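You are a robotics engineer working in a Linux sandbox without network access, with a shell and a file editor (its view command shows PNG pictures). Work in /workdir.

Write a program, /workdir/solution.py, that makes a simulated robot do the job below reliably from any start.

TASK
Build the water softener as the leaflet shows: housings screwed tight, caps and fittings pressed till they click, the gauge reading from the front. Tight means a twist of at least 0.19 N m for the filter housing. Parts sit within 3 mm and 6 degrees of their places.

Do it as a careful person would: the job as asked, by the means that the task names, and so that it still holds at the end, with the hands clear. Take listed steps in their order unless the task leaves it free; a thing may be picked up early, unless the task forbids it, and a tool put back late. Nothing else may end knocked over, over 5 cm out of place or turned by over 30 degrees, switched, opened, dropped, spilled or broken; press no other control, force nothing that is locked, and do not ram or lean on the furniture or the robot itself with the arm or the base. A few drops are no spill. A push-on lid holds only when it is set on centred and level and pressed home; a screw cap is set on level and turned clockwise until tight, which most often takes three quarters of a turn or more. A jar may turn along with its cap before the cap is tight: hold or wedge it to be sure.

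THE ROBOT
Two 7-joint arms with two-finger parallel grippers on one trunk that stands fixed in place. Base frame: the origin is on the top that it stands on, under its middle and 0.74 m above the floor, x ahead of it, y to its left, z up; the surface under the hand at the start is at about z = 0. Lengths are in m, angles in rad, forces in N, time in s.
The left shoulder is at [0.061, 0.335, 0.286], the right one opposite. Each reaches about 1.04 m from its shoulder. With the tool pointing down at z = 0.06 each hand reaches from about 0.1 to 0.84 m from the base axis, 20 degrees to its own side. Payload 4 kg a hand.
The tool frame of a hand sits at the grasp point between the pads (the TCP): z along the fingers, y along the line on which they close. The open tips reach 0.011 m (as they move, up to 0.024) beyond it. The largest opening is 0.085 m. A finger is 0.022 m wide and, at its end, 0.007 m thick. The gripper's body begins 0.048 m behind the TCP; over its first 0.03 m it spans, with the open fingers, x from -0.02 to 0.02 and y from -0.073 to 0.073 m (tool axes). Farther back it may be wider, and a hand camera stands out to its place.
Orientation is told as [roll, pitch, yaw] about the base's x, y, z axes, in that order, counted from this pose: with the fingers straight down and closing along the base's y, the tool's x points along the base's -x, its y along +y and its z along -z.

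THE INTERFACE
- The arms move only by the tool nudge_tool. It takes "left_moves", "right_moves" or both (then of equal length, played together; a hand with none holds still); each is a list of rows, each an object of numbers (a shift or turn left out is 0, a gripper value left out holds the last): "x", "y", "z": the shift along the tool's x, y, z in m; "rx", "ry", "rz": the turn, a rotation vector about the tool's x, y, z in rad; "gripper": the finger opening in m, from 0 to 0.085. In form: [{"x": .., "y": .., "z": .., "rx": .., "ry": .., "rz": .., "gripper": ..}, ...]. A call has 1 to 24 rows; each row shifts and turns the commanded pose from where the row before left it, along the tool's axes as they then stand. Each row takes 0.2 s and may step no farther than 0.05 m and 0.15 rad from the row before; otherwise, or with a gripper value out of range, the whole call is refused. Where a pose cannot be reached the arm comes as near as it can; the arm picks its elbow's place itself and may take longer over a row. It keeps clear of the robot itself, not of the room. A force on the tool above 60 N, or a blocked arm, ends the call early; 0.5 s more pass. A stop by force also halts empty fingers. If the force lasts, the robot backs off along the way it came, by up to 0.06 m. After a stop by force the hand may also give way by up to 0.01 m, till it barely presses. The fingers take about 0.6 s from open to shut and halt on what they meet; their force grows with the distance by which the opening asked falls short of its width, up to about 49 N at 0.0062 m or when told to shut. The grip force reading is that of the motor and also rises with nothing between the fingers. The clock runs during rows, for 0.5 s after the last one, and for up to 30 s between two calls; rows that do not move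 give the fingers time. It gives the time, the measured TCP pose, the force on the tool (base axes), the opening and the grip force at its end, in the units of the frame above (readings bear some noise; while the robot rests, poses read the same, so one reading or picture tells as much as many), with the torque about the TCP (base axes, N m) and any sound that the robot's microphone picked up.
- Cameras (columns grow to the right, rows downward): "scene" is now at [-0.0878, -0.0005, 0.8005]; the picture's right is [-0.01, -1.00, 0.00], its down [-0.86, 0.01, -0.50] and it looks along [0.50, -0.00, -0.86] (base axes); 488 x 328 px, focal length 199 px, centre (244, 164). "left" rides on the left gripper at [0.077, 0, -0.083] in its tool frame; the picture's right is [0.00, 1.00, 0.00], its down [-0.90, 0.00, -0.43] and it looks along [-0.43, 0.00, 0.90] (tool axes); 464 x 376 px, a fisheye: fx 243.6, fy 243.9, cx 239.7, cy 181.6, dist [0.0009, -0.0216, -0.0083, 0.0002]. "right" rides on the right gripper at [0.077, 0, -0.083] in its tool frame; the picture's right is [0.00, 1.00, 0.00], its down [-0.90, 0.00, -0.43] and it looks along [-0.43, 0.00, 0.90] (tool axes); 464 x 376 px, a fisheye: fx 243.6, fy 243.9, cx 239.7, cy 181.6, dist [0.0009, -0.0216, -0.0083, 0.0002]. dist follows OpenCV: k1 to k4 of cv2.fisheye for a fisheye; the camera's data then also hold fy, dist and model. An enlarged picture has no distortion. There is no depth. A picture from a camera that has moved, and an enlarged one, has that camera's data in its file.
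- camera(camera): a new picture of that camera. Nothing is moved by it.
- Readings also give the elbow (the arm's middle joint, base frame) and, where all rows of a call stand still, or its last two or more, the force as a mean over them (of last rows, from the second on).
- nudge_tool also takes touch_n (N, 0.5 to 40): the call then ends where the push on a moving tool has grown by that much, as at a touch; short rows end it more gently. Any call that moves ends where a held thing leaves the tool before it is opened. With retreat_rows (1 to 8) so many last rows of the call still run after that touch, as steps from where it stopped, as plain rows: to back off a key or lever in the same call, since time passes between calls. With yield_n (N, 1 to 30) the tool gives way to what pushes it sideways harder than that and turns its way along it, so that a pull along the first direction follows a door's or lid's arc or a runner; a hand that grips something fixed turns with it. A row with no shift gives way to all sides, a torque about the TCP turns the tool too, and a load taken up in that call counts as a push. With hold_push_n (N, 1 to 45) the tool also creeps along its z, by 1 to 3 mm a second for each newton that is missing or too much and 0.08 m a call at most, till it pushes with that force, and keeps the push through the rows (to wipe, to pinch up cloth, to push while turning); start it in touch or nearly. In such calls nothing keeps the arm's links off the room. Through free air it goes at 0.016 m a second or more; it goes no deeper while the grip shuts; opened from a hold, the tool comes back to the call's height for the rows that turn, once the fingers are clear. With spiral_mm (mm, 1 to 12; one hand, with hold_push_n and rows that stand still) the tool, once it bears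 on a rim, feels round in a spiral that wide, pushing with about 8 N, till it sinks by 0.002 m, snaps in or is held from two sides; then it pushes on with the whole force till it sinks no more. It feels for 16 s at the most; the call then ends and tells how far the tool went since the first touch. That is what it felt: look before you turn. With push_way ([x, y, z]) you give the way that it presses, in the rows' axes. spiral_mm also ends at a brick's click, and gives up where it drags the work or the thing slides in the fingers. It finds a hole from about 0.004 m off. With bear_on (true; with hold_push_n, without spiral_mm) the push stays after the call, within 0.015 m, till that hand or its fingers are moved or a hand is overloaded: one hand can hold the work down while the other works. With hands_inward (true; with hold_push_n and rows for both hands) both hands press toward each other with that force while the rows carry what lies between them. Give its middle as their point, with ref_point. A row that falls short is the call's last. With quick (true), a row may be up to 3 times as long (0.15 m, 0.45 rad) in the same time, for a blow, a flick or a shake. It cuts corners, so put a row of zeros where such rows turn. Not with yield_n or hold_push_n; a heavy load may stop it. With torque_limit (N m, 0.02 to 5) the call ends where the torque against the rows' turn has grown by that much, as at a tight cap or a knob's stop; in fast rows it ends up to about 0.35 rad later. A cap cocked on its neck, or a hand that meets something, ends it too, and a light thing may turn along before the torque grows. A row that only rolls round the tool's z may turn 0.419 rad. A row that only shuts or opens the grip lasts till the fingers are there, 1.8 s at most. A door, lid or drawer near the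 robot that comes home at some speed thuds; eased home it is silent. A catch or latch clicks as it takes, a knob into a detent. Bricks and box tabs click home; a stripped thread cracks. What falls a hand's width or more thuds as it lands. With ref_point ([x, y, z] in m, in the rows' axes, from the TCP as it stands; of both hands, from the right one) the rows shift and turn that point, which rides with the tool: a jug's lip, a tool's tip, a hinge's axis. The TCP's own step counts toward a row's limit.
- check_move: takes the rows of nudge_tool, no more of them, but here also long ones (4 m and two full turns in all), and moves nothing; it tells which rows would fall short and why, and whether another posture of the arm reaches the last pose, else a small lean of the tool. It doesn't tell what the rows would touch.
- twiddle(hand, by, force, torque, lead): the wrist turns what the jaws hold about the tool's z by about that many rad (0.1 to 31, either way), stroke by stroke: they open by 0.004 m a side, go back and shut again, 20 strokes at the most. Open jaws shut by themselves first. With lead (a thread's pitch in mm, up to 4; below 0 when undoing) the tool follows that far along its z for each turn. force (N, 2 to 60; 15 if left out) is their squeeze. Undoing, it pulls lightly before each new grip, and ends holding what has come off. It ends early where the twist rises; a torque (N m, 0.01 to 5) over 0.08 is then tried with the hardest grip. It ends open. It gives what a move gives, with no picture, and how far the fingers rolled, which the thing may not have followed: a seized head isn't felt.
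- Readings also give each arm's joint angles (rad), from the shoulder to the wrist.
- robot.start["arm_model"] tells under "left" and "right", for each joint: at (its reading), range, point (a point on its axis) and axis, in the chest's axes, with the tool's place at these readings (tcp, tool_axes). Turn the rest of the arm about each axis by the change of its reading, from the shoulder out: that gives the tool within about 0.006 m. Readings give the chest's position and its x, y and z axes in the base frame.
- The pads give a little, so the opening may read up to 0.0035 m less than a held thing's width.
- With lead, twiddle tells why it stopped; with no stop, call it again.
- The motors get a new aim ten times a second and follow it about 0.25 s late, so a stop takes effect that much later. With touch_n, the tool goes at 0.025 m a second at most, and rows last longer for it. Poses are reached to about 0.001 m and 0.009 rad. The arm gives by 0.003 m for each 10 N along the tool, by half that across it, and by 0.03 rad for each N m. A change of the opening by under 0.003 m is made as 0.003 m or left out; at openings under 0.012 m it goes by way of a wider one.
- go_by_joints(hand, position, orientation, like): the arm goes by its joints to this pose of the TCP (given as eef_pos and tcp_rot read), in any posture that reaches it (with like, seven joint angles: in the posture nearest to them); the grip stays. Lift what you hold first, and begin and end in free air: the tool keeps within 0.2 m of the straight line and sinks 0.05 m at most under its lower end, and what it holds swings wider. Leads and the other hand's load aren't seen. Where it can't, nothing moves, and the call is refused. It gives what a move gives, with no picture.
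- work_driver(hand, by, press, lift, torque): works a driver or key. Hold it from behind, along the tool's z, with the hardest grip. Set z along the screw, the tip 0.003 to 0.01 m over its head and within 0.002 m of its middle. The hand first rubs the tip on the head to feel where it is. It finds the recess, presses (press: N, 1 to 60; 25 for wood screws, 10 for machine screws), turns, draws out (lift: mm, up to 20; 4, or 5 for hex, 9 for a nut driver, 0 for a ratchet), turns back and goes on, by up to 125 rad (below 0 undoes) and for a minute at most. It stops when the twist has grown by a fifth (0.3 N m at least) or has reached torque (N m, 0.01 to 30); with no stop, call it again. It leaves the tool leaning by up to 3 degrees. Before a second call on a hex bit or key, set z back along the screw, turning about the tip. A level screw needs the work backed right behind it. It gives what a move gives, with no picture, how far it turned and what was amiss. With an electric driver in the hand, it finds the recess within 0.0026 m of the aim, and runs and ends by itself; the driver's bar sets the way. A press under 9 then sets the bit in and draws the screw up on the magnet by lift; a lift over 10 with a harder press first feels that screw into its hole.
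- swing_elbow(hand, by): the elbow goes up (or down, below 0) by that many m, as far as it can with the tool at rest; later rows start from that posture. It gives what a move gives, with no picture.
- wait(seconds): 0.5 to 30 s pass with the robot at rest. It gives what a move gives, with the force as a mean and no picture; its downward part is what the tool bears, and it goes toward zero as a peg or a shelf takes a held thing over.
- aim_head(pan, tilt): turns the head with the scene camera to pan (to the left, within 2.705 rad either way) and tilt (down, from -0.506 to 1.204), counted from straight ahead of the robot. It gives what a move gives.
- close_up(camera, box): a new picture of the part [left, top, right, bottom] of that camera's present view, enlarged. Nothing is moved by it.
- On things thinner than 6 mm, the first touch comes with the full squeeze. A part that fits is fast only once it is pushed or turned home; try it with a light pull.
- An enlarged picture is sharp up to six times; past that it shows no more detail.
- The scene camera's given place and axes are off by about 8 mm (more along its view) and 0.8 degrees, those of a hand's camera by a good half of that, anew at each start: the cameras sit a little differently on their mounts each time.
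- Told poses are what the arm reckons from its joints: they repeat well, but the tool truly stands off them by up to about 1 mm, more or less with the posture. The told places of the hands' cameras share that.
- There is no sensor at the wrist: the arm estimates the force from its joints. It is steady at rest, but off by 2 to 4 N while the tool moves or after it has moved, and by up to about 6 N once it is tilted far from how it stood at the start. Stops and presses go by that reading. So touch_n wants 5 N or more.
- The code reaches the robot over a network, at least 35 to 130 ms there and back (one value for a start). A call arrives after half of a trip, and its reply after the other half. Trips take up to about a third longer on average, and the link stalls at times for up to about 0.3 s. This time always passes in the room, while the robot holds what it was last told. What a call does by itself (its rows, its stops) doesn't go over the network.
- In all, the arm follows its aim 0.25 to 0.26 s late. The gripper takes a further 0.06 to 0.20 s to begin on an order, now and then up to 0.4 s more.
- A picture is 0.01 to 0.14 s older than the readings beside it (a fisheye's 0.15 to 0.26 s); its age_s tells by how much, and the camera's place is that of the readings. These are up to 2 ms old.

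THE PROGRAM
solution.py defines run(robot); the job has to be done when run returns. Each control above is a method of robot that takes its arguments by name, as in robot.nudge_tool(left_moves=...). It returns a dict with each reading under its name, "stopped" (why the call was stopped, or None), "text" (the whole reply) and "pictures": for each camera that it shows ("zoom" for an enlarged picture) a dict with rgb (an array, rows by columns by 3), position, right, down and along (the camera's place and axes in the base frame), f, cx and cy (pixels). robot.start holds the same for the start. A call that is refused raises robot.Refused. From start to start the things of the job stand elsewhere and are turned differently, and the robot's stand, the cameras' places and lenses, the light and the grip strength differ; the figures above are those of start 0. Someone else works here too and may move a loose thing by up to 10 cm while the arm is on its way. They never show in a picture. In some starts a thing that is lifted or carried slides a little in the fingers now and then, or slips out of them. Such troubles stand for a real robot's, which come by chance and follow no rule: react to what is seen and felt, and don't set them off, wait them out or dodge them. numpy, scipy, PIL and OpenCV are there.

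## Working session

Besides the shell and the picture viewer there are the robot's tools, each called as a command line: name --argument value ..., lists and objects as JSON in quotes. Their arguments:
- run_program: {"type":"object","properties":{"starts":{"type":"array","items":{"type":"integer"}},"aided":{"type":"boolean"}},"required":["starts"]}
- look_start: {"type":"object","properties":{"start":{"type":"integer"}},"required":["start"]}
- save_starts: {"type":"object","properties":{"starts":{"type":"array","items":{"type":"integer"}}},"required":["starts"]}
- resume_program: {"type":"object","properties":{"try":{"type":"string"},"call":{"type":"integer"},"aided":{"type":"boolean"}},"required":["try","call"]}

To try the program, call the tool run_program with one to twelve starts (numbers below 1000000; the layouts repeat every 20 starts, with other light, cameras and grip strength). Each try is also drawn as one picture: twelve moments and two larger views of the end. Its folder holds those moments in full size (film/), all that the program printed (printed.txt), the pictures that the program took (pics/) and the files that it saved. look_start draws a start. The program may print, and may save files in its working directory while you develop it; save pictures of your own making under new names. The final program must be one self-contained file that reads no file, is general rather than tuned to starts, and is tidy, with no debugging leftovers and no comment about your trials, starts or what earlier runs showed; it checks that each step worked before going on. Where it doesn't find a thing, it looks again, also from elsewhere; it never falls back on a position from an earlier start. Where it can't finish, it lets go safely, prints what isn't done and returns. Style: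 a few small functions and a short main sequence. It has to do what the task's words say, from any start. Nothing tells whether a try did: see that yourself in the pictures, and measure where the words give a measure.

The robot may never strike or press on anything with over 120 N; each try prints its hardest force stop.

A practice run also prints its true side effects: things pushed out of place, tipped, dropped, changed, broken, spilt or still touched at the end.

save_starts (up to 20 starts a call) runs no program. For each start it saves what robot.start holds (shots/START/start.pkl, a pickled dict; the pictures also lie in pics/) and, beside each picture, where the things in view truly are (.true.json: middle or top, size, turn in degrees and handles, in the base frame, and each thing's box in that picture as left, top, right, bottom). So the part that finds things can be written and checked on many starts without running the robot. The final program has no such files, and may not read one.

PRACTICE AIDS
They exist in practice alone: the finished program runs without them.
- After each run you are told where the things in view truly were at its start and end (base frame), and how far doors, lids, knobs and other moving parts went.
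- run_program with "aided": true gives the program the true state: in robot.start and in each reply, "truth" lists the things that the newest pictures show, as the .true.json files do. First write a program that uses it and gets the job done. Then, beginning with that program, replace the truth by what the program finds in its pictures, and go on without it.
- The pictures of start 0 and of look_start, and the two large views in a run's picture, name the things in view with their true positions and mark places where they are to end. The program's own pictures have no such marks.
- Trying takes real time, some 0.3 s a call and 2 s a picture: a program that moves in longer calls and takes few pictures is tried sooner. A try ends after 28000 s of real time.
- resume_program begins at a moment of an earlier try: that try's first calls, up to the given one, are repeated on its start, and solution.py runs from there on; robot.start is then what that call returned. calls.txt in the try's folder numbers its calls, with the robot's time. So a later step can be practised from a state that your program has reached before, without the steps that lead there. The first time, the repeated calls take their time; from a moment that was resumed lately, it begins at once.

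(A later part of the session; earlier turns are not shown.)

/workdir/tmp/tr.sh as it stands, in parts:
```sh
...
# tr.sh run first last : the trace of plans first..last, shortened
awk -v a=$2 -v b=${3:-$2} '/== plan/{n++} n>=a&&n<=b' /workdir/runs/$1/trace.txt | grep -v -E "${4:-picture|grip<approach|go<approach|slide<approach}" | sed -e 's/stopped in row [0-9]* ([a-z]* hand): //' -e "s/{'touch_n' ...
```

```bash
cd /workdir && sed -n 404,472p runs/024_start6/trace.txt | grep -v picture | sed -e 's/stopped in row [0-9]* ([a-z]* hand): //' -e 's/, /,/g' | cut -c1-260; echo ======; sed -n 367,400p runs/024_start11/trace.txt | grep -v picture | sed -e 's/stopped in row [0-9]* ([a-z]* hand): //' -e 's/, /,/g'| cut -c1-260
```

```text
== plan filter housing right final cost 1.6 width 0.058 lean 0.0 0.0 [0.2543 0.025  0.035 ] cpu 34
393 648.5 R swing<travel<go<approach {'off': 0.03} [0.4066,-0.3239,0.1782] [-0.002,0.0,1.571] F [0.6,-0.3,-2.1] w 0.0 40.0  
394 650.0 R grip<approach<pick  [0.4068,-0.3237,0.1783] [-0.002,0.0,1.571] F [0.6,-0.2,-2.0] w 0.072 0.2  
    examine filter housing 1 0.68  [ 0.4075 -0.3249  0.0595] tilt 0 | err 1.5 0.1 -0.5 true tilt 0
397 654.1 R slide<approach<pick {'touch_n': 8} [0.4075,-0.3236,0.1333] [-0.002,0.0,1.571] F [-1.9,0.1,-1.5] w 0.072 0.0  
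    examine filter housing 2 0.69  [ 0.4074 -0.325   0.0595] tilt 0 | err 1.4 0.0 -0.5 true tilt 0
400 657.5 R slide<approach<pick {'touch_n': 8} [0.4074,-0.3256,0.108] [0.007,0.0,1.571] F [-0.2,0.7,-1.5] w 0.072 0.0  
401 659.2 R grip<pick  [0.4073,-0.3256,0.1081] [0.005,0.0,1.571] F [-0.1,1.1,-0.9] w 0.058 48.9  
402 660.2 R slide<rise<pick  [0.4073,-0.3252,0.1383] [0.007,0.0,1.57] F [-1.1,-1.2,-3.1] w 0.058 48.5  
403 661.1 R slide<travel<insert  [0.4068,-0.3252,0.1584] [0.005,0.0,1.571] F [0.3,-0.1,-3.6] w 0.058 48.8  
404 663.4 R swing<travel<insert {'off': 0.01} [0.331,-0.1496,0.214] [0.002,0.002,1.63] F [-0.7,-1.0,-2.6] w 0.058 48.3  
405 665.4 R swing<travel<insert {'off': 0.04} [0.2544,0.025,0.2686] [0.004,0.005,1.681] F [0.4,-0.1,-3.0] w 0.0576 48.1  
    refine 1 marks 2 off 1.3 mm 0.7 [0.2289 0.0374] -114.2 | true [0.228,0.036] -114.0
    hold filter housing sunk 0 [0.2547 0.025  0.2203] tilt 0 | err -0.3 -0.0 0.3 true tilt 0
410 669.0 R slide<insert  [0.2549,0.0244,0.2687] [0.002,-0.005,1.679] F [-0.5,-0.1,-2.0] w 0.0576 48.2  
411 674.4 R slide<lower<insert {'touch_n': 8} [0.2543,0.0255,0.2089] [0.004,-0.003,1.679] F [-0.7,0.5,-2.1] w 0.0576 47.8  
412 679.8 R slide<lower<insert {'touch_n': 8} [0.254,0.0257,0.1495] [0.004,-0.002,1.679] F [0.3,-0.3,-1.0] w 0.0576 47.9  
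413 680.9 R slide<lower<insert {'touch_n': 8} [0.2532,0.0245,0.1474] [0.0,-0.003,1.679] F [-0.8,-0.4,-1.9] w 0.0576 47.8 STOP touch 
414 682.1 R grip<release<let_go<screw_home  [0.2532,0.0255,0.1474] [0.001,-0.003,1.679] F [0.1,0.1,-1.1] w 0.072 0.0  
415 683.4 R slide<rise<let_go<screw_home  [0.2535,0.0259,0.1936] [0.0,-0.005,1.679] F [-0.4,0.2,-3.0] w 0.072 0.1  
416 684.3 R swing<travel<go<reach_over {'off': 0.01} [0.2538,0.0259,0.1808] [0.001,-0.003,1.679] F [-0.2,0.6,-1.1] w 0.072 0.1  
417 685.1 R grip<reach_over<screw_home  [0.2539,0.0262,0.1813] [0.0,-0.005,1.679] F [-0.2,0.5,-1.2] w 0.072 0.0  
418 689.3 R slide<lower<screw_home {'touch_n': 8} [0.2545,0.026,0.14] [0.001,-0.003,1.679] F [-1.1,-0.3,-0.4] w 0.072 0.0  
419 722.5 R screw_home {'by': 6.3,'force': 30,'torque': 0.45,'lead': 3} [0.2532,0.0258,0.1377] [0.005,0.0,1.663] F [-0.5,-0.3,-1.7] w 0.072 0.1  {'fingers rolled': '6.301','strokes': '3'}
420 763.9 R screw_home {'by': 6.3,'force': 30,'torque': 0.45,'lead': 3} [0.2531,0.0248,0.1346] [-0.005,-0.014,2.709] F [-0.8,0.1,-1.7] w 0.0724 0.0 STOP the twist at the wrist rose to the torque asked for {'fingers rolled': '5.655','strokes': '4'}
421 765.1 R slide<rise<screw_home  [0.2528,0.0253,0.1755] [-0.007,-0.014,2.71] F [-1.8,-0.7,-2.3] w 0.0724 0.0  
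422 765.9 R slide<travel<go<reach_over  [0.2532,0.0245,0.1946] [-0.007,-0.014,2.709] F [-0.8,-0.8,-2.4] w 0.0724 0.1  
423 767.3 R swing<travel<go<reach_over {'off': 0.01} [0.2546,0.0254,0.1945] [0.0,-0.003,2.62] F [-1.1,-0.4,-0.9] w 0.0724 0.0  
424 768.1 R slide<travel<go<reach_over  [0.2547,0.0258,0.19] [0.0,-0.003,2.62] F [-0.6,-1.3,-2.6] w 0.0724 0.1  
425 769.7 R grip<reach_over<feel_top<screw_home  [0.2546,0.0258,0.19] [0.0,-0.003,2.62] F [-0.7,-1.4,-2.6] w 0.0 35.2  
426 772.7 R slide<lower<feel_top<screw_home {'touch_n': 8} [0.2547,0.0261,0.1694] [0.0,-0.003,2.62] F [-1.4,-1.3,-1.0] w 0.0 39.5 STOP touch 
427 773.5 R slide<rise<feel_top<screw_home  [0.2546,0.0256,0.1896] [-0.002,-0.003,2.62] F [-0.5,0.0,-2.9] w 0.0 35.6  
    proud -0.3
    examine filter housing 1 0.64  [0.2547 0.0251 0.0905] tilt 0 | err 1.7 0.1 0.5 true tilt 0
== plan filter housing right final cost 2.5 width 0.058 lean 0.0 0.0 [ 0.2175 -0.0561  0.035 ] cpu 35
430 779.1 R swing<travel<go<approach {'off': 0.02} [0.3226,-0.3918,0.1785] [-0.002,-0.003,0.264] F [-0.5,-0.9,-1.4] w 0.0 35.0  
431 780.5 R grip<approach<pick  [0.3217,-0.3912,0.1783] [-0.002,-0.003,0.265] F [-0.8,-0.6,-1.4] w 0.0724 0.0  
    examine filter housing 1 0.69  [ 0.3216 -0.3914  0.0595] tilt 0 | err 0.6 0.6 -0.5 true tilt 0
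434 784.6 R slide<approach<pick {'touch_n': 8} [0.3221,-0.3915,0.1328] [0.002,0.005,0.258] F [0.1,-1.3,-2.2] w 0.0724 0.0  
    examine filter housing 2 0.70  [ 0.3215 -0.3913  0.0595] tilt 0 | err 0.5 0.7 -0.5 true tilt 0
437 787.8 R slide<approach<pick {'touch_n': 8} [0.3213,-0.3917,0.1084] [0.002,0.005,0.258] F [0.4,-0.2,-0.5] w 0.0724 0.2  
438 789.0 R grip<pick  [0.3215,-0.3918,0.1086] [0.002,0.003,0.258] F [0.2,0.0,-0.6] w 0.0572 39.1  
439 790.2 R slide<rise<pick  [0.3219,-0.3916,0.1385] [0.002,0.003,0.258] F [-1.3,-0.7,-4.5] w 0.0572 38.9  
440 791.0 R slide<travel<insert  [0.3214,-0.3918,0.159] [0.0,0.003,0.258] F [0.6,0.2,-4.0] w 0.0572 38.7  
441 793.5 R swing<travel<insert {'off': 0.02} [0.2692,-0.223,0.2139] [0.003,0.002,0.963] F [0.6,-0.5,-2.1] w 0.0568 37.0  
442 795.8 R swing<travel<insert {'off': 0.05} [0.2172,-0.056,0.2699] [0.0,0.003,1.669] F [0.2,-1.2,-1.6] w 0.0568 37.5  
    refine 1 marks 1 off 0.4 mm 0.1 [0.2291 0.0378] -114.4 | true [0.228,0.036] -114.0
    hold filter housing sunk 0 [ 0.2174 -0.0561  0.2207] tilt 0 | err -0.6 -0.1 5.7 true tilt 0
447 799.4 R slide<insert  [0.2175,-0.0563,0.2696] [0.007,0.002,1.667] F [-0.2,-0.1,-3.3] w 0.0568 36.6  
448 804.8 R slide<lower<insert {'touch_n': 8} [0.2175,-0.056,0.2088] [0.009,0.003,1.667] F [-1.1,-1.3,-2.3] w 0.0568 37.4  
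449 810.4 R slide<lower<insert {'touch_n': 8} [0.2163,-0.0568,0.1525] [0.004,0.002,1.668] F [-2.1,-1.4,-1.4] w 0.0568 37.6 STOP touch 
450 827.4 R push<insert {'hold_push_n': 12,'spiral_mm': 4} [0.2151,-0.0576,0.1527] [0.01,-0.007,1.599] F [-3.3,14.0,2.6] w 0.0568 37.2  {'the right tool went since the first touch': '[-0.0011,-0.0009,0.0001]'}
451 829.2 R push<insert {'hold_push_n': 2} [0.2147,-0.0577,0.1526] [0.007,-0.007,1.597] F [-2.4,15.0,2.0] w 0.0568 37.5  
PRINT filter housing: it did not go on to its seat
452 831.2 R slide<rise<recover  [0.215,-0.0661,0.2678] [0.019,0.016,1.597] F [1.5,-0.3,-23.9] w 0.0568 37.6  
453 832.1 L swing<travel<make_room<go {'off': 0.02} [0.2018,0.4715,0.2997] [0.0,0.004,3.138] F [1.9,0.2,-0.3] w 0.0372 0.0  
454 836.0 R swing<travel<go<recover {'off': 0.02} [0.2112,0.2687,0.2494] [-0.014,-0.011,2.627] F [-0.9,-1.4,-3.0] w 0.0508 0.1 STOP stopped (right hand): the held thing left the tool {'heard': 'thud'}
PRINT Stopped,as it slipped out of the fingers. Not done: filter housing,inlet nipple,outlet nipple,blending knob,pressure gauge.
455 836.9 R slide<rise  [0.2118,0.2678,0.2484] [-0.012,-0.01,2.625] F [-1.7,-1.2,-1.1] w 0.0508 0.1  
real 1305.5575795173645 cpu 35.227972285
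======
== plan filter housing left final cost 2.9 width 0.058 lean 0.0 0.0 [0.4928 0.1906 0.035 ] cpu 38
363 478.3 L swing<travel<go<approach {'off': 0.04} [0.2198,-0.0785,0.1782] [-0.002,-0.002,1.569] F [1.1,2.3,-0.1] w 0.0381 0.0  
364 479.8 L grip<approach<pick  [0.2198,-0.0785,0.178] [-0.002,-0.002,1.569] F [1.4,2.3,0.1] w 0.0722 0.1  
    examine filter housing 1 0.61  [ 0.2195 -0.0784  0.0595] tilt 0 | err -0.5 0.6 -0.5 true tilt 0
367 483.5 L slide<approach<pick {'touch_n': 8} [0.2201,-0.0781,0.1329] [-0.002,-0.002,1.569] F [2.0,0.5,0.7] w 0.0722 0.0  
    examine filter housing 2 0.64  [ 0.2195 -0.0784  0.0595] tilt 0 | err -0.5 0.6 -0.5 true tilt 0
370 486.5 L slide<approach<pick {'touch_n': 8} [0.2192,-0.0783,0.1081] [-0.002,-0.002,1.569] F [2.9,0.5,0.7] w 0.0722 0.1  
371 487.6 L grip<pick  [0.2195,-0.0783,0.1081] [0.005,0.004,1.574] F [2.3,1.5,1.8] w 0.0573 30.2  
372 488.6 L slide<rise<pick  [0.2198,-0.0783,0.1388] [0.003,0.004,1.574] F [1.3,0.8,-0.6] w 0.0573 30.0  
373 489.7 L slide<travel<insert  [0.2198,-0.0776,0.2185] [0.003,0.004,1.574] F [-0.3,0.4,-0.1] w 0.0573 29.9  
374 492.7 L swing<travel<insert {'off': 0.01} [0.4931,0.191,0.2691] [0.003,0.005,1.775] F [0.3,1.0,0.5] w 0.0573 30.1  
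    refine 1 marks 2 off 0.2 mm 0.1 [0.4066 0.1519] -138.4 | true [0.407,0.151] -138.0
    hold filter housing sunk 0 [0.4929 0.1904 0.2203] tilt 0 | err -0.1 -0.6 -0.7 true tilt 0
379 496.0 L slide<insert  [0.493,0.1906,0.2689] [0.003,0.005,1.775] F [0.2,1.0,0.4] w 0.0573 29.9  
380 501.4 L slide<lower<insert {'touch_n': 8} [0.4922,0.1903,0.2088] [0.005,0.005,1.775] F [-0.3,-0.3,0.5] w 0.057 28.6  
381 506.7 L slide<lower<insert {'touch_n': 8} [0.4929,0.1902,0.1538] [0.003,0.004,1.775] F [-0.7,2.4,7.0] w 0.057 28.5  
382 507.9 L slide<lower<insert {'touch_n': 8} [0.4929,0.1902,0.1538] [0.003,0.004,1.775] F [-1.0,1.9,0.0] w 0.057 29.0 STOP touch 
383 525.1 L push<insert {'hold_push_n': 12,'spiral_mm': 4} [0.4899,0.1969,0.1527] [0.014,0.004,1.775] F [5.2,-0.9,10.3] w 0.057 29.2  {'the left tool went since the first touch': '[-0.0029,0.0067,-0.0008]'}
384 526.8 L push<insert {'hold_push_n': 2} [0.4899,0.1969,0.1528] [0.014,0.004,1.777] F [6.8,-1.5,0.7] w 0.057 28.9  
PRINT filter housing: it did not go on to its seat
385 529.3 L slide<rise<recover  [0.488,0.1988,0.272] [0.03,-0.007,1.779] F [0.0,3.2,-16.4] w 0.057 29.0  
386 530.8 L swing<travel<go<recover {'off': 0.02} [0.5954,0.3449,0.197] [-0.014,0.0,2.357] F [2.4,0.4,-16.4] w 0.0573 29.1  
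387 531.8 L slide<travel<go<recover  [0.6043,0.3535,0.1651] [-0.028,0.023,2.365] F [4.5,9.8,25.1] w 0.057 30.1  
388 533.0 L slide<lower<recover {'touch_n': 8} [0.6057,0.3527,0.1646] [-0.037,0.023,2.363] F [0.0,-0.1,-10.3] w 0.057 29.3 STOP touch 
389 535.0 L grip<release<recover  [0.6055,0.3527,0.1656] [-0.042,0.021,2.365] F [-0.1,2.3,0.2] w 0.0718 0.2  
390 536.0 L grip<recover  [0.6055,0.3527,0.1655] [-0.042,0.021,2.365] F [0.0,2.4,0.3] w 0.0844 0.0  
391 537.3 L slide<rise<recover  [0.6049,0.3542,0.2229] [-0.021,0.023,2.365] F [0.9,1.2,0.3] w 0.0844 0.2  
== plan filter housing left final cost 0.5 width 0.058 lean 0.0 0.0 [0.4925 0.1907 0.035 ] cpu 39
392 538.5 L swing<travel<go<approach {'off': 0.01} [0.5945,0.3448,0.1778] [0.0,0.003,2.36] F [0.3,3.6,-0.1] w 0.0844 0.0  
393 539.4 L grip<approach<pick  [0.5965,0.347,0.1808] [-0.012,0.007,2.361] F [3.1,5.7,3.3] w 0.0733 3.2  
```

View /workdir/runs/024_start6/film.png

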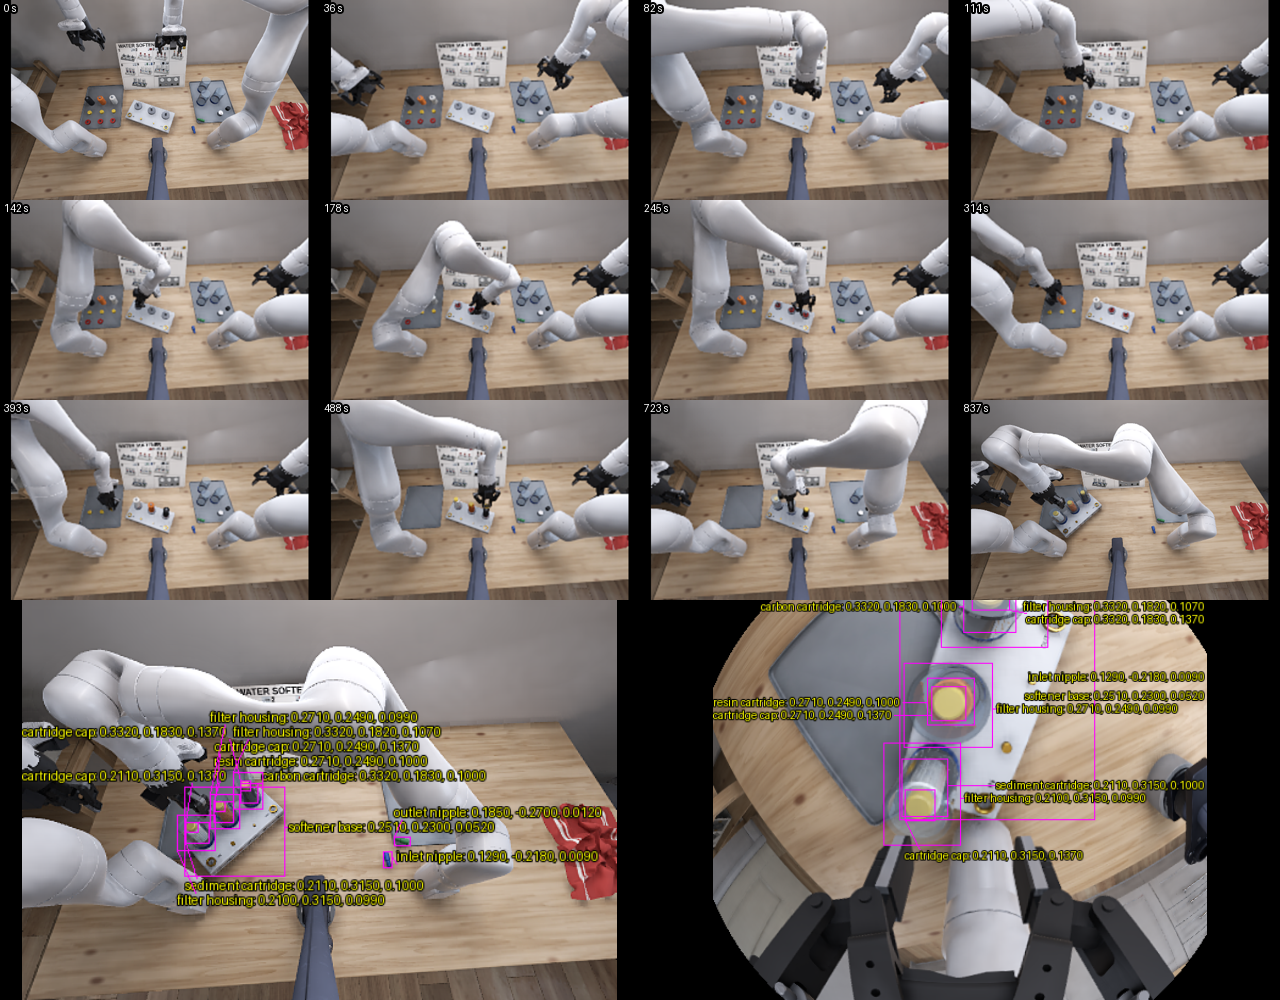

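```bash
cd /workdir && cat > tmp/ctx.sh <<'E'
#!/bin/sh
# ctx.sh run pattern before after
grep -v picture /workdir/runs/$1/trace.txt | grep -n -E -m ${5:-9} -B $3 -A $4 "$2" | sed -e 's/stopped in row [0-9]* ([a-z]* hand): //' -e "s/{'touch_n': 8} //" -e "s/{'off': [0-9.]*} //" -e 's/, /,/g' -e 's/  */ /g' | cut -c1-210
E
chmod +x tmp/ctx.sh; for s in 0 2 5 6 7; do echo "=== $s"; tmp/ctx.sh 024_start$s "did not close" 7 8; done
```

```text
=== 0
513-1094 1387.1 R slide<travel<go<approach [0.2198,0.0299,0.1019] [-0.002,-0.002,-1.313] F [-1.2,0.9,-0.2] w 0.0495 0.1 
514-1095 1388.4 R grip<approach<pick [0.2195,0.03,0.1017] [-0.002,-0.002,-1.313] F [-1.3,0.9,0.0] w 0.0385 0.1 
515- examine cartridge cap 1 0.88 [0.22 0.0301 0.011 ] tilt 0 | err -1.0 0.1 0.0 true tilt 0
516-1098 1392.5 R slide<approach<pick [0.2207,0.0306,0.0566] [-0.002,-0.002,-1.304] F [-0.8,1.0,-0.2] w 0.0385 0.0 
517- examine cartridge cap 2 0.44 [0.22 0.0301 0.011 ] tilt 0 | err 52.0 -52.9 0.0 true tilt 0
518-1101 1395.8 R slide<approach<pick [0.2199,0.0303,0.0313] [0.0,0.004,-1.312] F [-2.2,1.0,-0.2] w 0.0385 0.1 
519-1102 1396.9 R grip<pick [0.2201,0.0304,0.0316] [0.0,0.004,-1.312] F [-2.1,0.8,-0.6] w 0.0143 0.1 
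520:PRINT cartridge cap: the fingers did not close on it
521-1103 1397.9 R grip<recover [0.2201,0.0304,0.0316] [0.0,0.004,-1.312] F [-2.1,0.8,-0.6] w 0.0264 0.1 
522-1104 1400.1 R slide<rise<recover [0.2199,0.0296,0.0906] [0.0,0.004,-1.312] F [-1.3,0.6,-0.3] w 0.0264 0.0 
523-1107 1403.8 R swing<travel<go<outlook [0.1332,-0.0199,0.2599] [0.005,0.003,-1.044] F [0.1,1.5,0.2] w 0.0264 0.0 
524-1117 1408.0 R swing<travel<go<outlook [0.2703,0.0005,0.2598] [-0.007,0.003,-1.571] F [-1.5,1.2,-1.7] w 0.0264 0.1 
525-1120 1411.6 R swing<travel<go<outlook [0.2402,0.0999,0.2596] [-0.004,0.004,-1.571] F [-1.1,-0.2,-0.7] w 0.0264 0.0 
526-1123 1415.3 R swing<travel<go<outlook [0.3437,0.0703,0.2605] [-0.002,-0.002,-2.093] F [-1.2,1.2,0.1] w 0.0264 0.0 
527-1126 1418.9 R swing<travel<go<outlook [0.2404,0.1701,0.2604] [0.003,-0.001,-1.569] F [-0.8,0.0,-1.6] w 0.0264 0.1 
528-1129 1422.8 R swing<travel<go<outlook [0.3702,-0.0708,0.2603] [0.003,0.0,-1.569] F [0.9,1.2,-1.5] w 0.0264 0.1 
=== 2
260-337 502.1 L slide<travel<go<approach [0.1162,0.1347,0.1044] [-0.002,-0.452,2.355] F [1.4,-0.9,-0.4] w 0.038 0.1 
261-338 502.9 L grip<approach<pick [0.1163,0.1348,0.1048] [0.0,-0.448,2.354] F [2.0,-0.8,-0.4] w 0.038 0.1 
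262- examine cartridge cap 1 0.92 [0.1145 0.1362 0.011 ] tilt 0 | err -0.5 0.2 0.0 true tilt 0
263-341 506.8 L slide<approach<pick [0.1167,0.1341,0.0584] [0.0,-0.448,2.354] F [1.9,-0.6,0.3] w 0.038 0.0 
264- examine cartridge cap 2 0.89 [0.1143 0.1361 0.011 ] tilt 0 | err -0.7 0.1 0.0 true tilt 0
265-344 509.7 L slide<approach<pick [0.1165,0.1339,0.0335] [-0.002,-0.45,2.363] F [0.9,0.4,0.6] w 0.038 0.1 
266-345 510.7 L grip<pick [0.1165,0.1339,0.0335] [-0.002,-0.45,2.363] F [1.0,0.3,0.6] w 0.014 0.1 
267:PRINT cartridge cap: the fingers did not close on it
268-346 511.6 L grip<recover [0.1165,0.1339,0.0334] [-0.002,-0.45,2.363] F [1.1,0.4,0.6] w 0.026 0.1 
269-347 513.0 L slide<rise<recover [0.1172,0.1333,0.0943] [0.0,-0.447,2.363] F [1.6,-0.6,-1.8] w 0.026 0.0 
270-== plan cartridge cap left final cost 3.8 width 0.024 lean 0.45 0.45 [ 0.3465 -0.2269 0.121 ] cpu 34
271-348 514.3 R slide<travel<make_room<go [0.2006,-0.4715,0.3805] [0.0,0.005,-3.141] F [0.2,1.0,0.5] w 0.0488 0.1 
272-349 515.1 R swing<travel<make_room<go [0.2018,-0.4718,0.3798] [-0.002,0.004,-3.139] F [0.1,0.6,0.1] w 0.0488 0.1 
273-350 516.2 R slide<travel<make_room<go [0.201,-0.4714,0.2992] [-0.003,0.002,-3.139] F [0.5,0.3,0.9] w 0.0484 0.1 
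274-351 517.5 L swing<travel<go<approach [0.1154,0.1331,0.1038] [0.005,-0.449,1.827] F [0.3,-0.3,0.4] w 0.026 0.1 
275-352 518.5 L grip<approach<pick [0.1153,0.1331,0.1038] [0.005,-0.449,1.829] F [0.3,-0.2,0.6] w 0.038 0.0 
=== 5
76-111 175.3 R slide<travel<go<approach [0.1234,0.0388,0.0986] [0.002,-0.003,-2.354] F [0.6,1.1,-0.5] w 0.0452 0.1 
77-112 176.1 R grip<approach<pick [0.1234,0.0384,0.0988] [0.002,-0.002,-2.354] F [0.7,0.5,-0.7] w 0.0452 0.1 
78- examine sealing ring 1 0.91 [0.1242 0.0378 0.0085] tilt 0 | err 0.2 -1.2 -0.5 true tilt 0
79-115 180.0 R slide<approach<pick [0.1239,0.0373,0.0531] [-0.003,0.004,-2.355] F [1.3,1.9,-0.5] w 0.0452 0.1 
80- examine sealing ring 2 0.46 [0.1242 0.0376 0.0085] tilt 0 | err 53.2 -54.4 -0.5 true tilt 0
81-118 183.0 R slide<approach<pick [0.124,0.0375,0.0286] [0.004,-0.003,-2.354] F [0.2,0.6,-0.6] w 0.0452 0.0 
82-119 184.0 R grip<pick [0.124,0.0375,0.0286] [0.004,-0.003,-2.354] F [0.2,0.6,-0.6] w 0.0284 0.1 
83:PRINT sealing ring: the fingers did not close on it
84-120 185.1 R grip<recover [0.124,0.0374,0.0286] [0.004,-0.003,-2.354] F [0.2,0.6,-0.6] w 0.0404 0.0 
85-121 186.5 R slide<rise<recover [0.1242,0.0374,0.0887] [0.002,-0.003,-2.354] F [1.1,1.2,-0.2] w 0.0404 0.2 
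86-== plan sealing ring right final cost 2.2 width 0.032 lean 0.0 0.0 [ 0.4118 -0.1558 0.046 ] cpu 24
87-122 189.0 R swing<travel<go<approach [0.1244,0.0376,0.0991] [-0.002,-0.001,-2.882] F [1.6,0.5,-0.6] w 0.0404 0.0 
88-123 189.9 R grip<approach<pick [0.1243,0.0375,0.0991] [-0.002,-0.001,-2.882] F [1.6,0.5,-0.6] w 0.0464 0.0 
89- examine sealing ring 1 0.01 NONE [0.1337 0.0276 0.0085] tilt 0 | err -41.3 64.6 -0.5 true tilt 0
90-PRINT sealing ring: it is no longer where it was
91-126 192.1 R grip<recover [0.1243,0.0375,0.0991] [-0.002,-0.001,-2.882] F [1.6,0.5,-0.6] w 0.0584 0.1 
=== 6
91-130 187.8 L slide<travel<go<approach [0.2167,0.4167,0.1006] [0.003,-0.305,-2.621] F [1.4,1.4,-0.2] w 0.046 0.0 
92-131 188.6 L grip<approach<pick [0.2166,0.4166,0.1008] [0.003,-0.302,-2.622] F [1.7,0.7,-0.3] w 0.046 0.0 
93- examine sealing ring 1 0.89 [0.2157 0.4151 0.0085] tilt 0 | err 0.8 0.1 -0.5 true tilt 0
94-134 192.4 L slide<approach<pick [0.2169,0.4157,0.0561] [-0.005,-0.3,-2.618] F [1.2,0.1,0.2] w 0.046 0.0 
95- examine sealing ring 2 0.45 [0.2157 0.4151 0.0085] tilt 0 | err 16.7 65.1 -0.5 true tilt 0
96-137 195.7 L slide<approach<pick [0.2162,0.4156,0.0304] [0.005,-0.299,-2.615] F [2.0,0.6,-0.3] w 0.046 0.0 
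97-138 196.9 L grip<pick [0.2163,0.4156,0.0304] [0.005,-0.299,-2.615] F [2.0,0.6,-0.3] w 0.028 0.0 
98:PRINT sealing ring: the fingers did not close on it
99-139 197.9 L grip<recover [0.2163,0.4156,0.0304] [0.005,-0.299,-2.615] F [1.9,0.7,-0.3] w 0.04 0.0 
100-140 199.4 L slide<rise<recover [0.2162,0.4157,0.0898] [0.005,-0.297,-2.616] F [1.6,0.1,0.3] w 0.04 0.1 
101-== plan sealing ring left final cost 7.0 width 0.032 lean 0.3 0.3 [ 0.2179 -0.0575 0.046 ] cpu 25
102-141 201.1 L swing<travel<go<approach [0.2167,0.4148,0.1008] [-0.002,-0.302,2.881] F [1.1,-0.1,-1.4] w 0.04 0.0 
103-142 202.2 L grip<approach<pick [0.2166,0.4147,0.1009] [-0.001,-0.3,2.882] F [1.3,-0.9,-1.5] w 0.046 0.0 
104- examine sealing ring 1 0.00 NONE [0.2037 0.4031 0.0085] tilt 0 | err 4.7 53.1 -0.5 true tilt 0
105-PRINT sealing ring: it is no longer where it was
106-145 204.4 L grip<recover [0.2166,0.4147,0.1009] [-0.001,-0.3,2.882] F [1.2,-1.1,-1.5] w 0.058 0.0 
=== 7
68-101 149.7 L slide<travel<go<approach [0.6037,0.4426,0.0986] [-0.002,-0.004,-1.311] F [-0.1,-0.3,2.9] w 0.046 0.0 
69-102 150.4 L grip<approach<pick [0.6036,0.4426,0.0986] [-0.002,-0.004,-1.311] F [-0.1,-0.3,3.0] w 0.046 0.0 
70- examine sealing ring 1 0.90 [0.6041 0.4426 0.0085] tilt 0 | err -0.9 0.6 -0.5 true tilt 0
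71-105 154.1 L slide<approach<pick [0.6042,0.4429,0.0535] [-0.002,0.005,-1.311] F [-1.5,-0.8,2.9] w 0.046 0.0 
72- examine sealing ring 2 0.45 [0.6041 0.4426 0.0085] tilt 0 | err 30.1 58.6 -0.5 true tilt 0
73-108 157.3 L slide<approach<pick [0.6045,0.443,0.0282] [0.005,0.003,-1.302] F [-1.5,-0.8,2.4] w 0.046 0.2 
74-109 158.4 L grip<pick [0.6045,0.443,0.0283] [0.005,0.003,-1.302] F [-1.5,-0.8,2.3] w 0.0281 0.0 
75:PRINT sealing ring: the fingers did not close on it
76-110 159.4 L grip<recover [0.6045,0.443,0.0282] [0.005,0.003,-1.302] F [-1.5,-0.8,2.3] w 0.04 0.0 
77-111 160.5 L slide<rise<recover [0.6039,0.4434,0.0884] [0.005,0.003,-1.302] F [-1.6,-1.4,3.2] w 0.04 0.0 
78-== plan sealing ring left final cost 1.9 width 0.032 lean 0.0 0.0 [0.3664 0.1723 0.046 ] cpu 24
79-112 163.0 L swing<travel<go<approach [0.6041,0.4423,0.0988] [0.001,-0.001,-0.784] F [0.6,-2.1,2.1] w 0.04 0.1 
80-113 163.9 L grip<approach<pick [0.6041,0.4423,0.0987] [0.001,-0.001,-0.784] F [0.6,-2.2,2.1] w 0.046 0.0 
81- examine sealing ring 1 0.00 NONE [0.5966 0.4381 0.0085] tilt 0 | err 22.6 54.1 -0.5 true tilt 0
82-PRINT sealing ring: it is no longer where it was
83-116 166.0 L grip<recover [0.6041,0.4423,0.0987] [0.001,-0.001,-0.784] F [0.6,-2.2,2.1] w 0.058 0.2 
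```

```bash
cd /workdir && for s in 0 8 3; do echo "=== $s"; grep -n -E "== plan|PRINT" runs/024_start$s/trace.txt | cut -c1-140 | awk 'NR<3 || /PRINT/ || /housing|nipple|knob|gauge/'; done; grep examine runs/024_start0/trace.txt | awk '{print $2,$3}' | sort | uniq -c;  grep examine runs/024_start8/trace.txt | awk '{print $2,$3}' | sort | uniq -c
```

```text
=== 0
266:== plan sealing ring right final cost 2.5 width 0.032 lean 0.0 0.0 [ 0.4466 -0.2383  0.046 ] cpu 43
369:== plan sealing ring right final cost 2.9 width 0.032 lean 0.0 0.0 [ 0.387  -0.1696  0.046 ] cpu 51
934:PRINT cartridge cap: the fingers did not close on it
1022:PRINT cartridge cap: it is no longer where it was
1447:== plan filter housing right aside cost 11.3 width 0.058 lean 0.75 0.82 [0.2196 0.0296 0.004 ] cpu 143
1452:PRINT filter housing: it is no longer where it was
1473:== plan filter housing right final cost 1.0 width 0.058 lean 0.0 0.0 [ 0.4464 -0.2382  0.035 ] cpu 144
1510:== plan filter housing right final cost 3.0 width 0.058 lean 0.15 0.15 [ 0.3868 -0.1695  0.035 ] cpu 145
1547:== plan filter housing right final cost 1.9 width 0.058 lean 0.0 0.0 [ 0.329  -0.1013  0.035 ] cpu 146
1585:== plan inlet nipple right aside cost 10.9 width 0.017 lean 0.45 1.12 [ 0.7284 -0.3702  0.004 ] cpu 147
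1607:== plan inlet nipple right final cost 2.9 width 0.017 lean 0.0 0.0 [ 0.5163 -0.2117  0.034 ] cpu 148
1635:== plan outlet nipple right aside cost 10.8 width 0.017 lean 0.45 1.12 [ 0.7284 -0.3702  0.004 ] cpu 149
1657:== plan outlet nipple right final cost 3.0 width 0.017 lean 0.0 0.0 [ 0.3683 -0.0354  0.034 ] cpu 150
1696:== plan blending knob right final cost 3.2 width 0.026 lean 0.0 0.0 [ 0.4162 -0.0936  0.034 ] cpu 151
1726:== plan pressure gauge right final cost 5.1 width 0.032 lean 0.0 0.0 [ 0.4669 -0.1554  0.034 ] cpu 151
1814:PRINT The water softener is built.
=== 8
292:== plan sealing ring left final cost 7.6 width 0.032 lean 0.45 0.45 [0.2388 0.1101 0.046 ] cpu 47
389:== plan sealing ring left final cost 7.7 width 0.032 lean 0.15 0.15 [0.3278 0.113  0.046 ] cpu 56
1535:== plan filter housing left aside cost 21.9 width 0.058 lean 0.3 1.27 [0.3953 0.4641 0.004 ] cpu 166
1544:PRINT filter housing: it is no longer where it was
1557:== plan filter housing right final cost 4.0 width 0.058 lean 0.0 0.0 [0.2383 0.11   0.035 ] cpu 167
1596:== plan filter housing right final cost 1.5 width 0.058 lean 0.0 0.0 [0.3282 0.114  0.035 ] cpu 168
1635:== plan filter housing right final cost 1.6 width 0.058 lean 0.0 0.0 [0.4185 0.118  0.035 ] cpu 169
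1674:== plan inlet nipple right aside cost 10.5 width 0.017 lean 0.75 0.82 [0.3949 0.3904 0.004 ] cpu 171
1682:PRINT inlet nipple: it needs another grasp
1685:== plan inlet nipple left aside cost 18.6 width 0.017 lean 0.45 1.12 [ 0.398  -0.3427  0.004 ] cpu 172
1692:PRINT inlet nipple: it is no longer where it was
1699:== plan inlet nipple right aside cost 11.5 width 0.017 lean 0.75 0.82 [0.3949 0.3904 0.004 ] cpu 175
1706:PRINT inlet nipple: the hand did not get round it
1709:== plan inlet nipple right aside cost 22.0 width 0.043 lean 0.3 0.3 [ 0.4088 -0.3241  0.0125] cpu 181
1728:== plan inlet nipple right aside cost 14.2 width 0.017 lean 0.45 1.12 [0.3953 0.4641 0.004 ] cpu 183
1748:== plan inlet nipple left final cost 6.1 width 0.017 lean 0.0 0.0 [0.2166 0.0382 0.034 ] cpu 184
1778:PRINT inlet nipple: the base is not to be seen
1785:== plan inlet nipple left final cost 1.9 width 0.017 lean 0.0 0.0 [0.2166 0.0382 0.034 ] cpu 185
1811:PRINT inlet nipple: the base is not to be seen
1819:== plan inlet nipple right final cost 6.1 width 0.017 lean 0.15 0.15 [0.2166 0.0382 0.034 ] cpu 187
1847:PRINT inlet nipple: the base is not to be seen
1854:== plan inlet nipple left final cost 7.1 width 0.017 lean 0.3 0.3 [0.2166 0.0382 0.034 ] cpu 188
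1882:PRINT inlet nipple: the base is not to be seen
1890:== plan inlet nipple right final cost 5.7 width 0.017 lean 0.0 0.0 [0.2166 0.0382 0.034 ] cpu 189
1917:PRINT inlet nipple: the base is not to be seen
1925:PRINT Stopped, as the inlet nipple could not be fitted. Not done: inlet nipple, outlet nipple, blending knob, pressure gauge.
=== 3
259:== plan sealing ring left final cost 2.2 width 0.032 lean 0.0 0.0 [0.3629 0.1105 0.046 ] cpu 33
283:== plan sealing ring left final cost 1.9 width 0.032 lean 0.0 0.0 [0.4236 0.1769 0.046 ] cpu 33
482:== plan filter housing left final cost 3.9 width 0.058 lean 0.0 0.0 [0.3631 0.1113 0.035 ] cpu 38
520:== plan filter housing right final cost 5.7 width 0.058 lean 0.0 0.0 [0.4248 0.1775 0.035 ] cpu 39
559:== plan filter housing right final cost 5.0 width 0.058 lean 0.3 0.3 [0.4846 0.2444 0.035 ] cpu 40
599:== plan inlet nipple left aside cost 8.1 width 0.017 lean 0.75 0.82 [0.6486 0.4007 0.004 ] cpu 42
622:== plan inlet nipple left final cost 2.4 width 0.017 lean 0.0 0.0 [0.3991 0.0446 0.034 ] cpu 43
651:== plan outlet nipple left aside cost 10.2 width 0.017 lean 0.75 0.82 [0.6041 0.4434 0.004 ] cpu 45
672:== plan outlet nipple left final cost 2.5 width 0.017 lean 0.0 0.0 [0.5547 0.2139 0.034 ] cpu 46
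707:== plan blending knob left final cost 10.2 width 0.026 lean 0.15 0.15 [0.5033 0.1591 0.034 ] cpu 47
715:PRINT blending knob: it is no longer where it was
809:== plan blending knob right aside cost 21.6 width 0.02 lean 0.45 0.45 [ 0.2189 -0.1064  0.017 ] cpu 56
814:PRINT blending knob: it needs another grasp
817:== plan blending knob left aside cost 20.3 width 0.026 lean 0.75 0.82 [0.6486 0.4007 0.004 ] cpu 57
824:PRINT blending knob: it needs another grasp
827:== plan blending knob left aside cost 18.4 width 0.026 lean 0.3 1.27 [0.6486 0.4007 0.004 ] cpu 58
836:PRINT blending knob: it needs another grasp
839:== plan blending knob right aside cost 21.9 width 0.02 lean 0.45 0.45 [ 0.2189 -0.0891  0.017 ] cpu 64
859:== plan blending knob right aside cost 14.6 width 0.026 lean 0.45 1.12 [0.6041 0.4434 0.004 ] cpu 66
864:PRINT blending knob: the arm did not get there
867:== plan blending knob right aside cost 15.0 width 0.026 lean 0.45 1.12 [0.6041 0.4434 0.004 ] cpu 68
888:== plan blending knob left final cost 6.0 width 0.026 lean 0.0 0.0 [0.5033 0.1591 0.034 ] cpu 68
897:PRINT blending knob: it is no longer where it was
904:== plan blending knob left final cost 2.3 width 0.026 lean 0.0 0.0 [0.5033 0.1591 0.034 ] cpu 69
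942:PRINT blending knob: it did not go on to its seat
951:== plan blending knob left final cost 2.6 width 0.026 lean 0.0 0.0 [0.5106 0.0384 0.034 ] cpu 70
973:PRINT blending knob: it did not go on to its seat
982:PRINT Stopped, as the blending knob could not be fitted. Not done: blending knob, pressure gauge.
      4 blending knob
      4 carbon cartridge
     16 cartridge cap
     17 filter housing
    198 inlet nipple
      6 outlet nipple
      4 pressure gauge
      4 resin cartridge
     12 sealing ring
      4 sediment cartridge
      1 blending knob
      4 carbon cartridge
     12 cartridge cap
     15 filter housing
    300 inlet nipple
      1 outlet nipple
      1 pressure gauge
      4 resin cartridge
     12 sealing ring
      4 sediment cartridge
```

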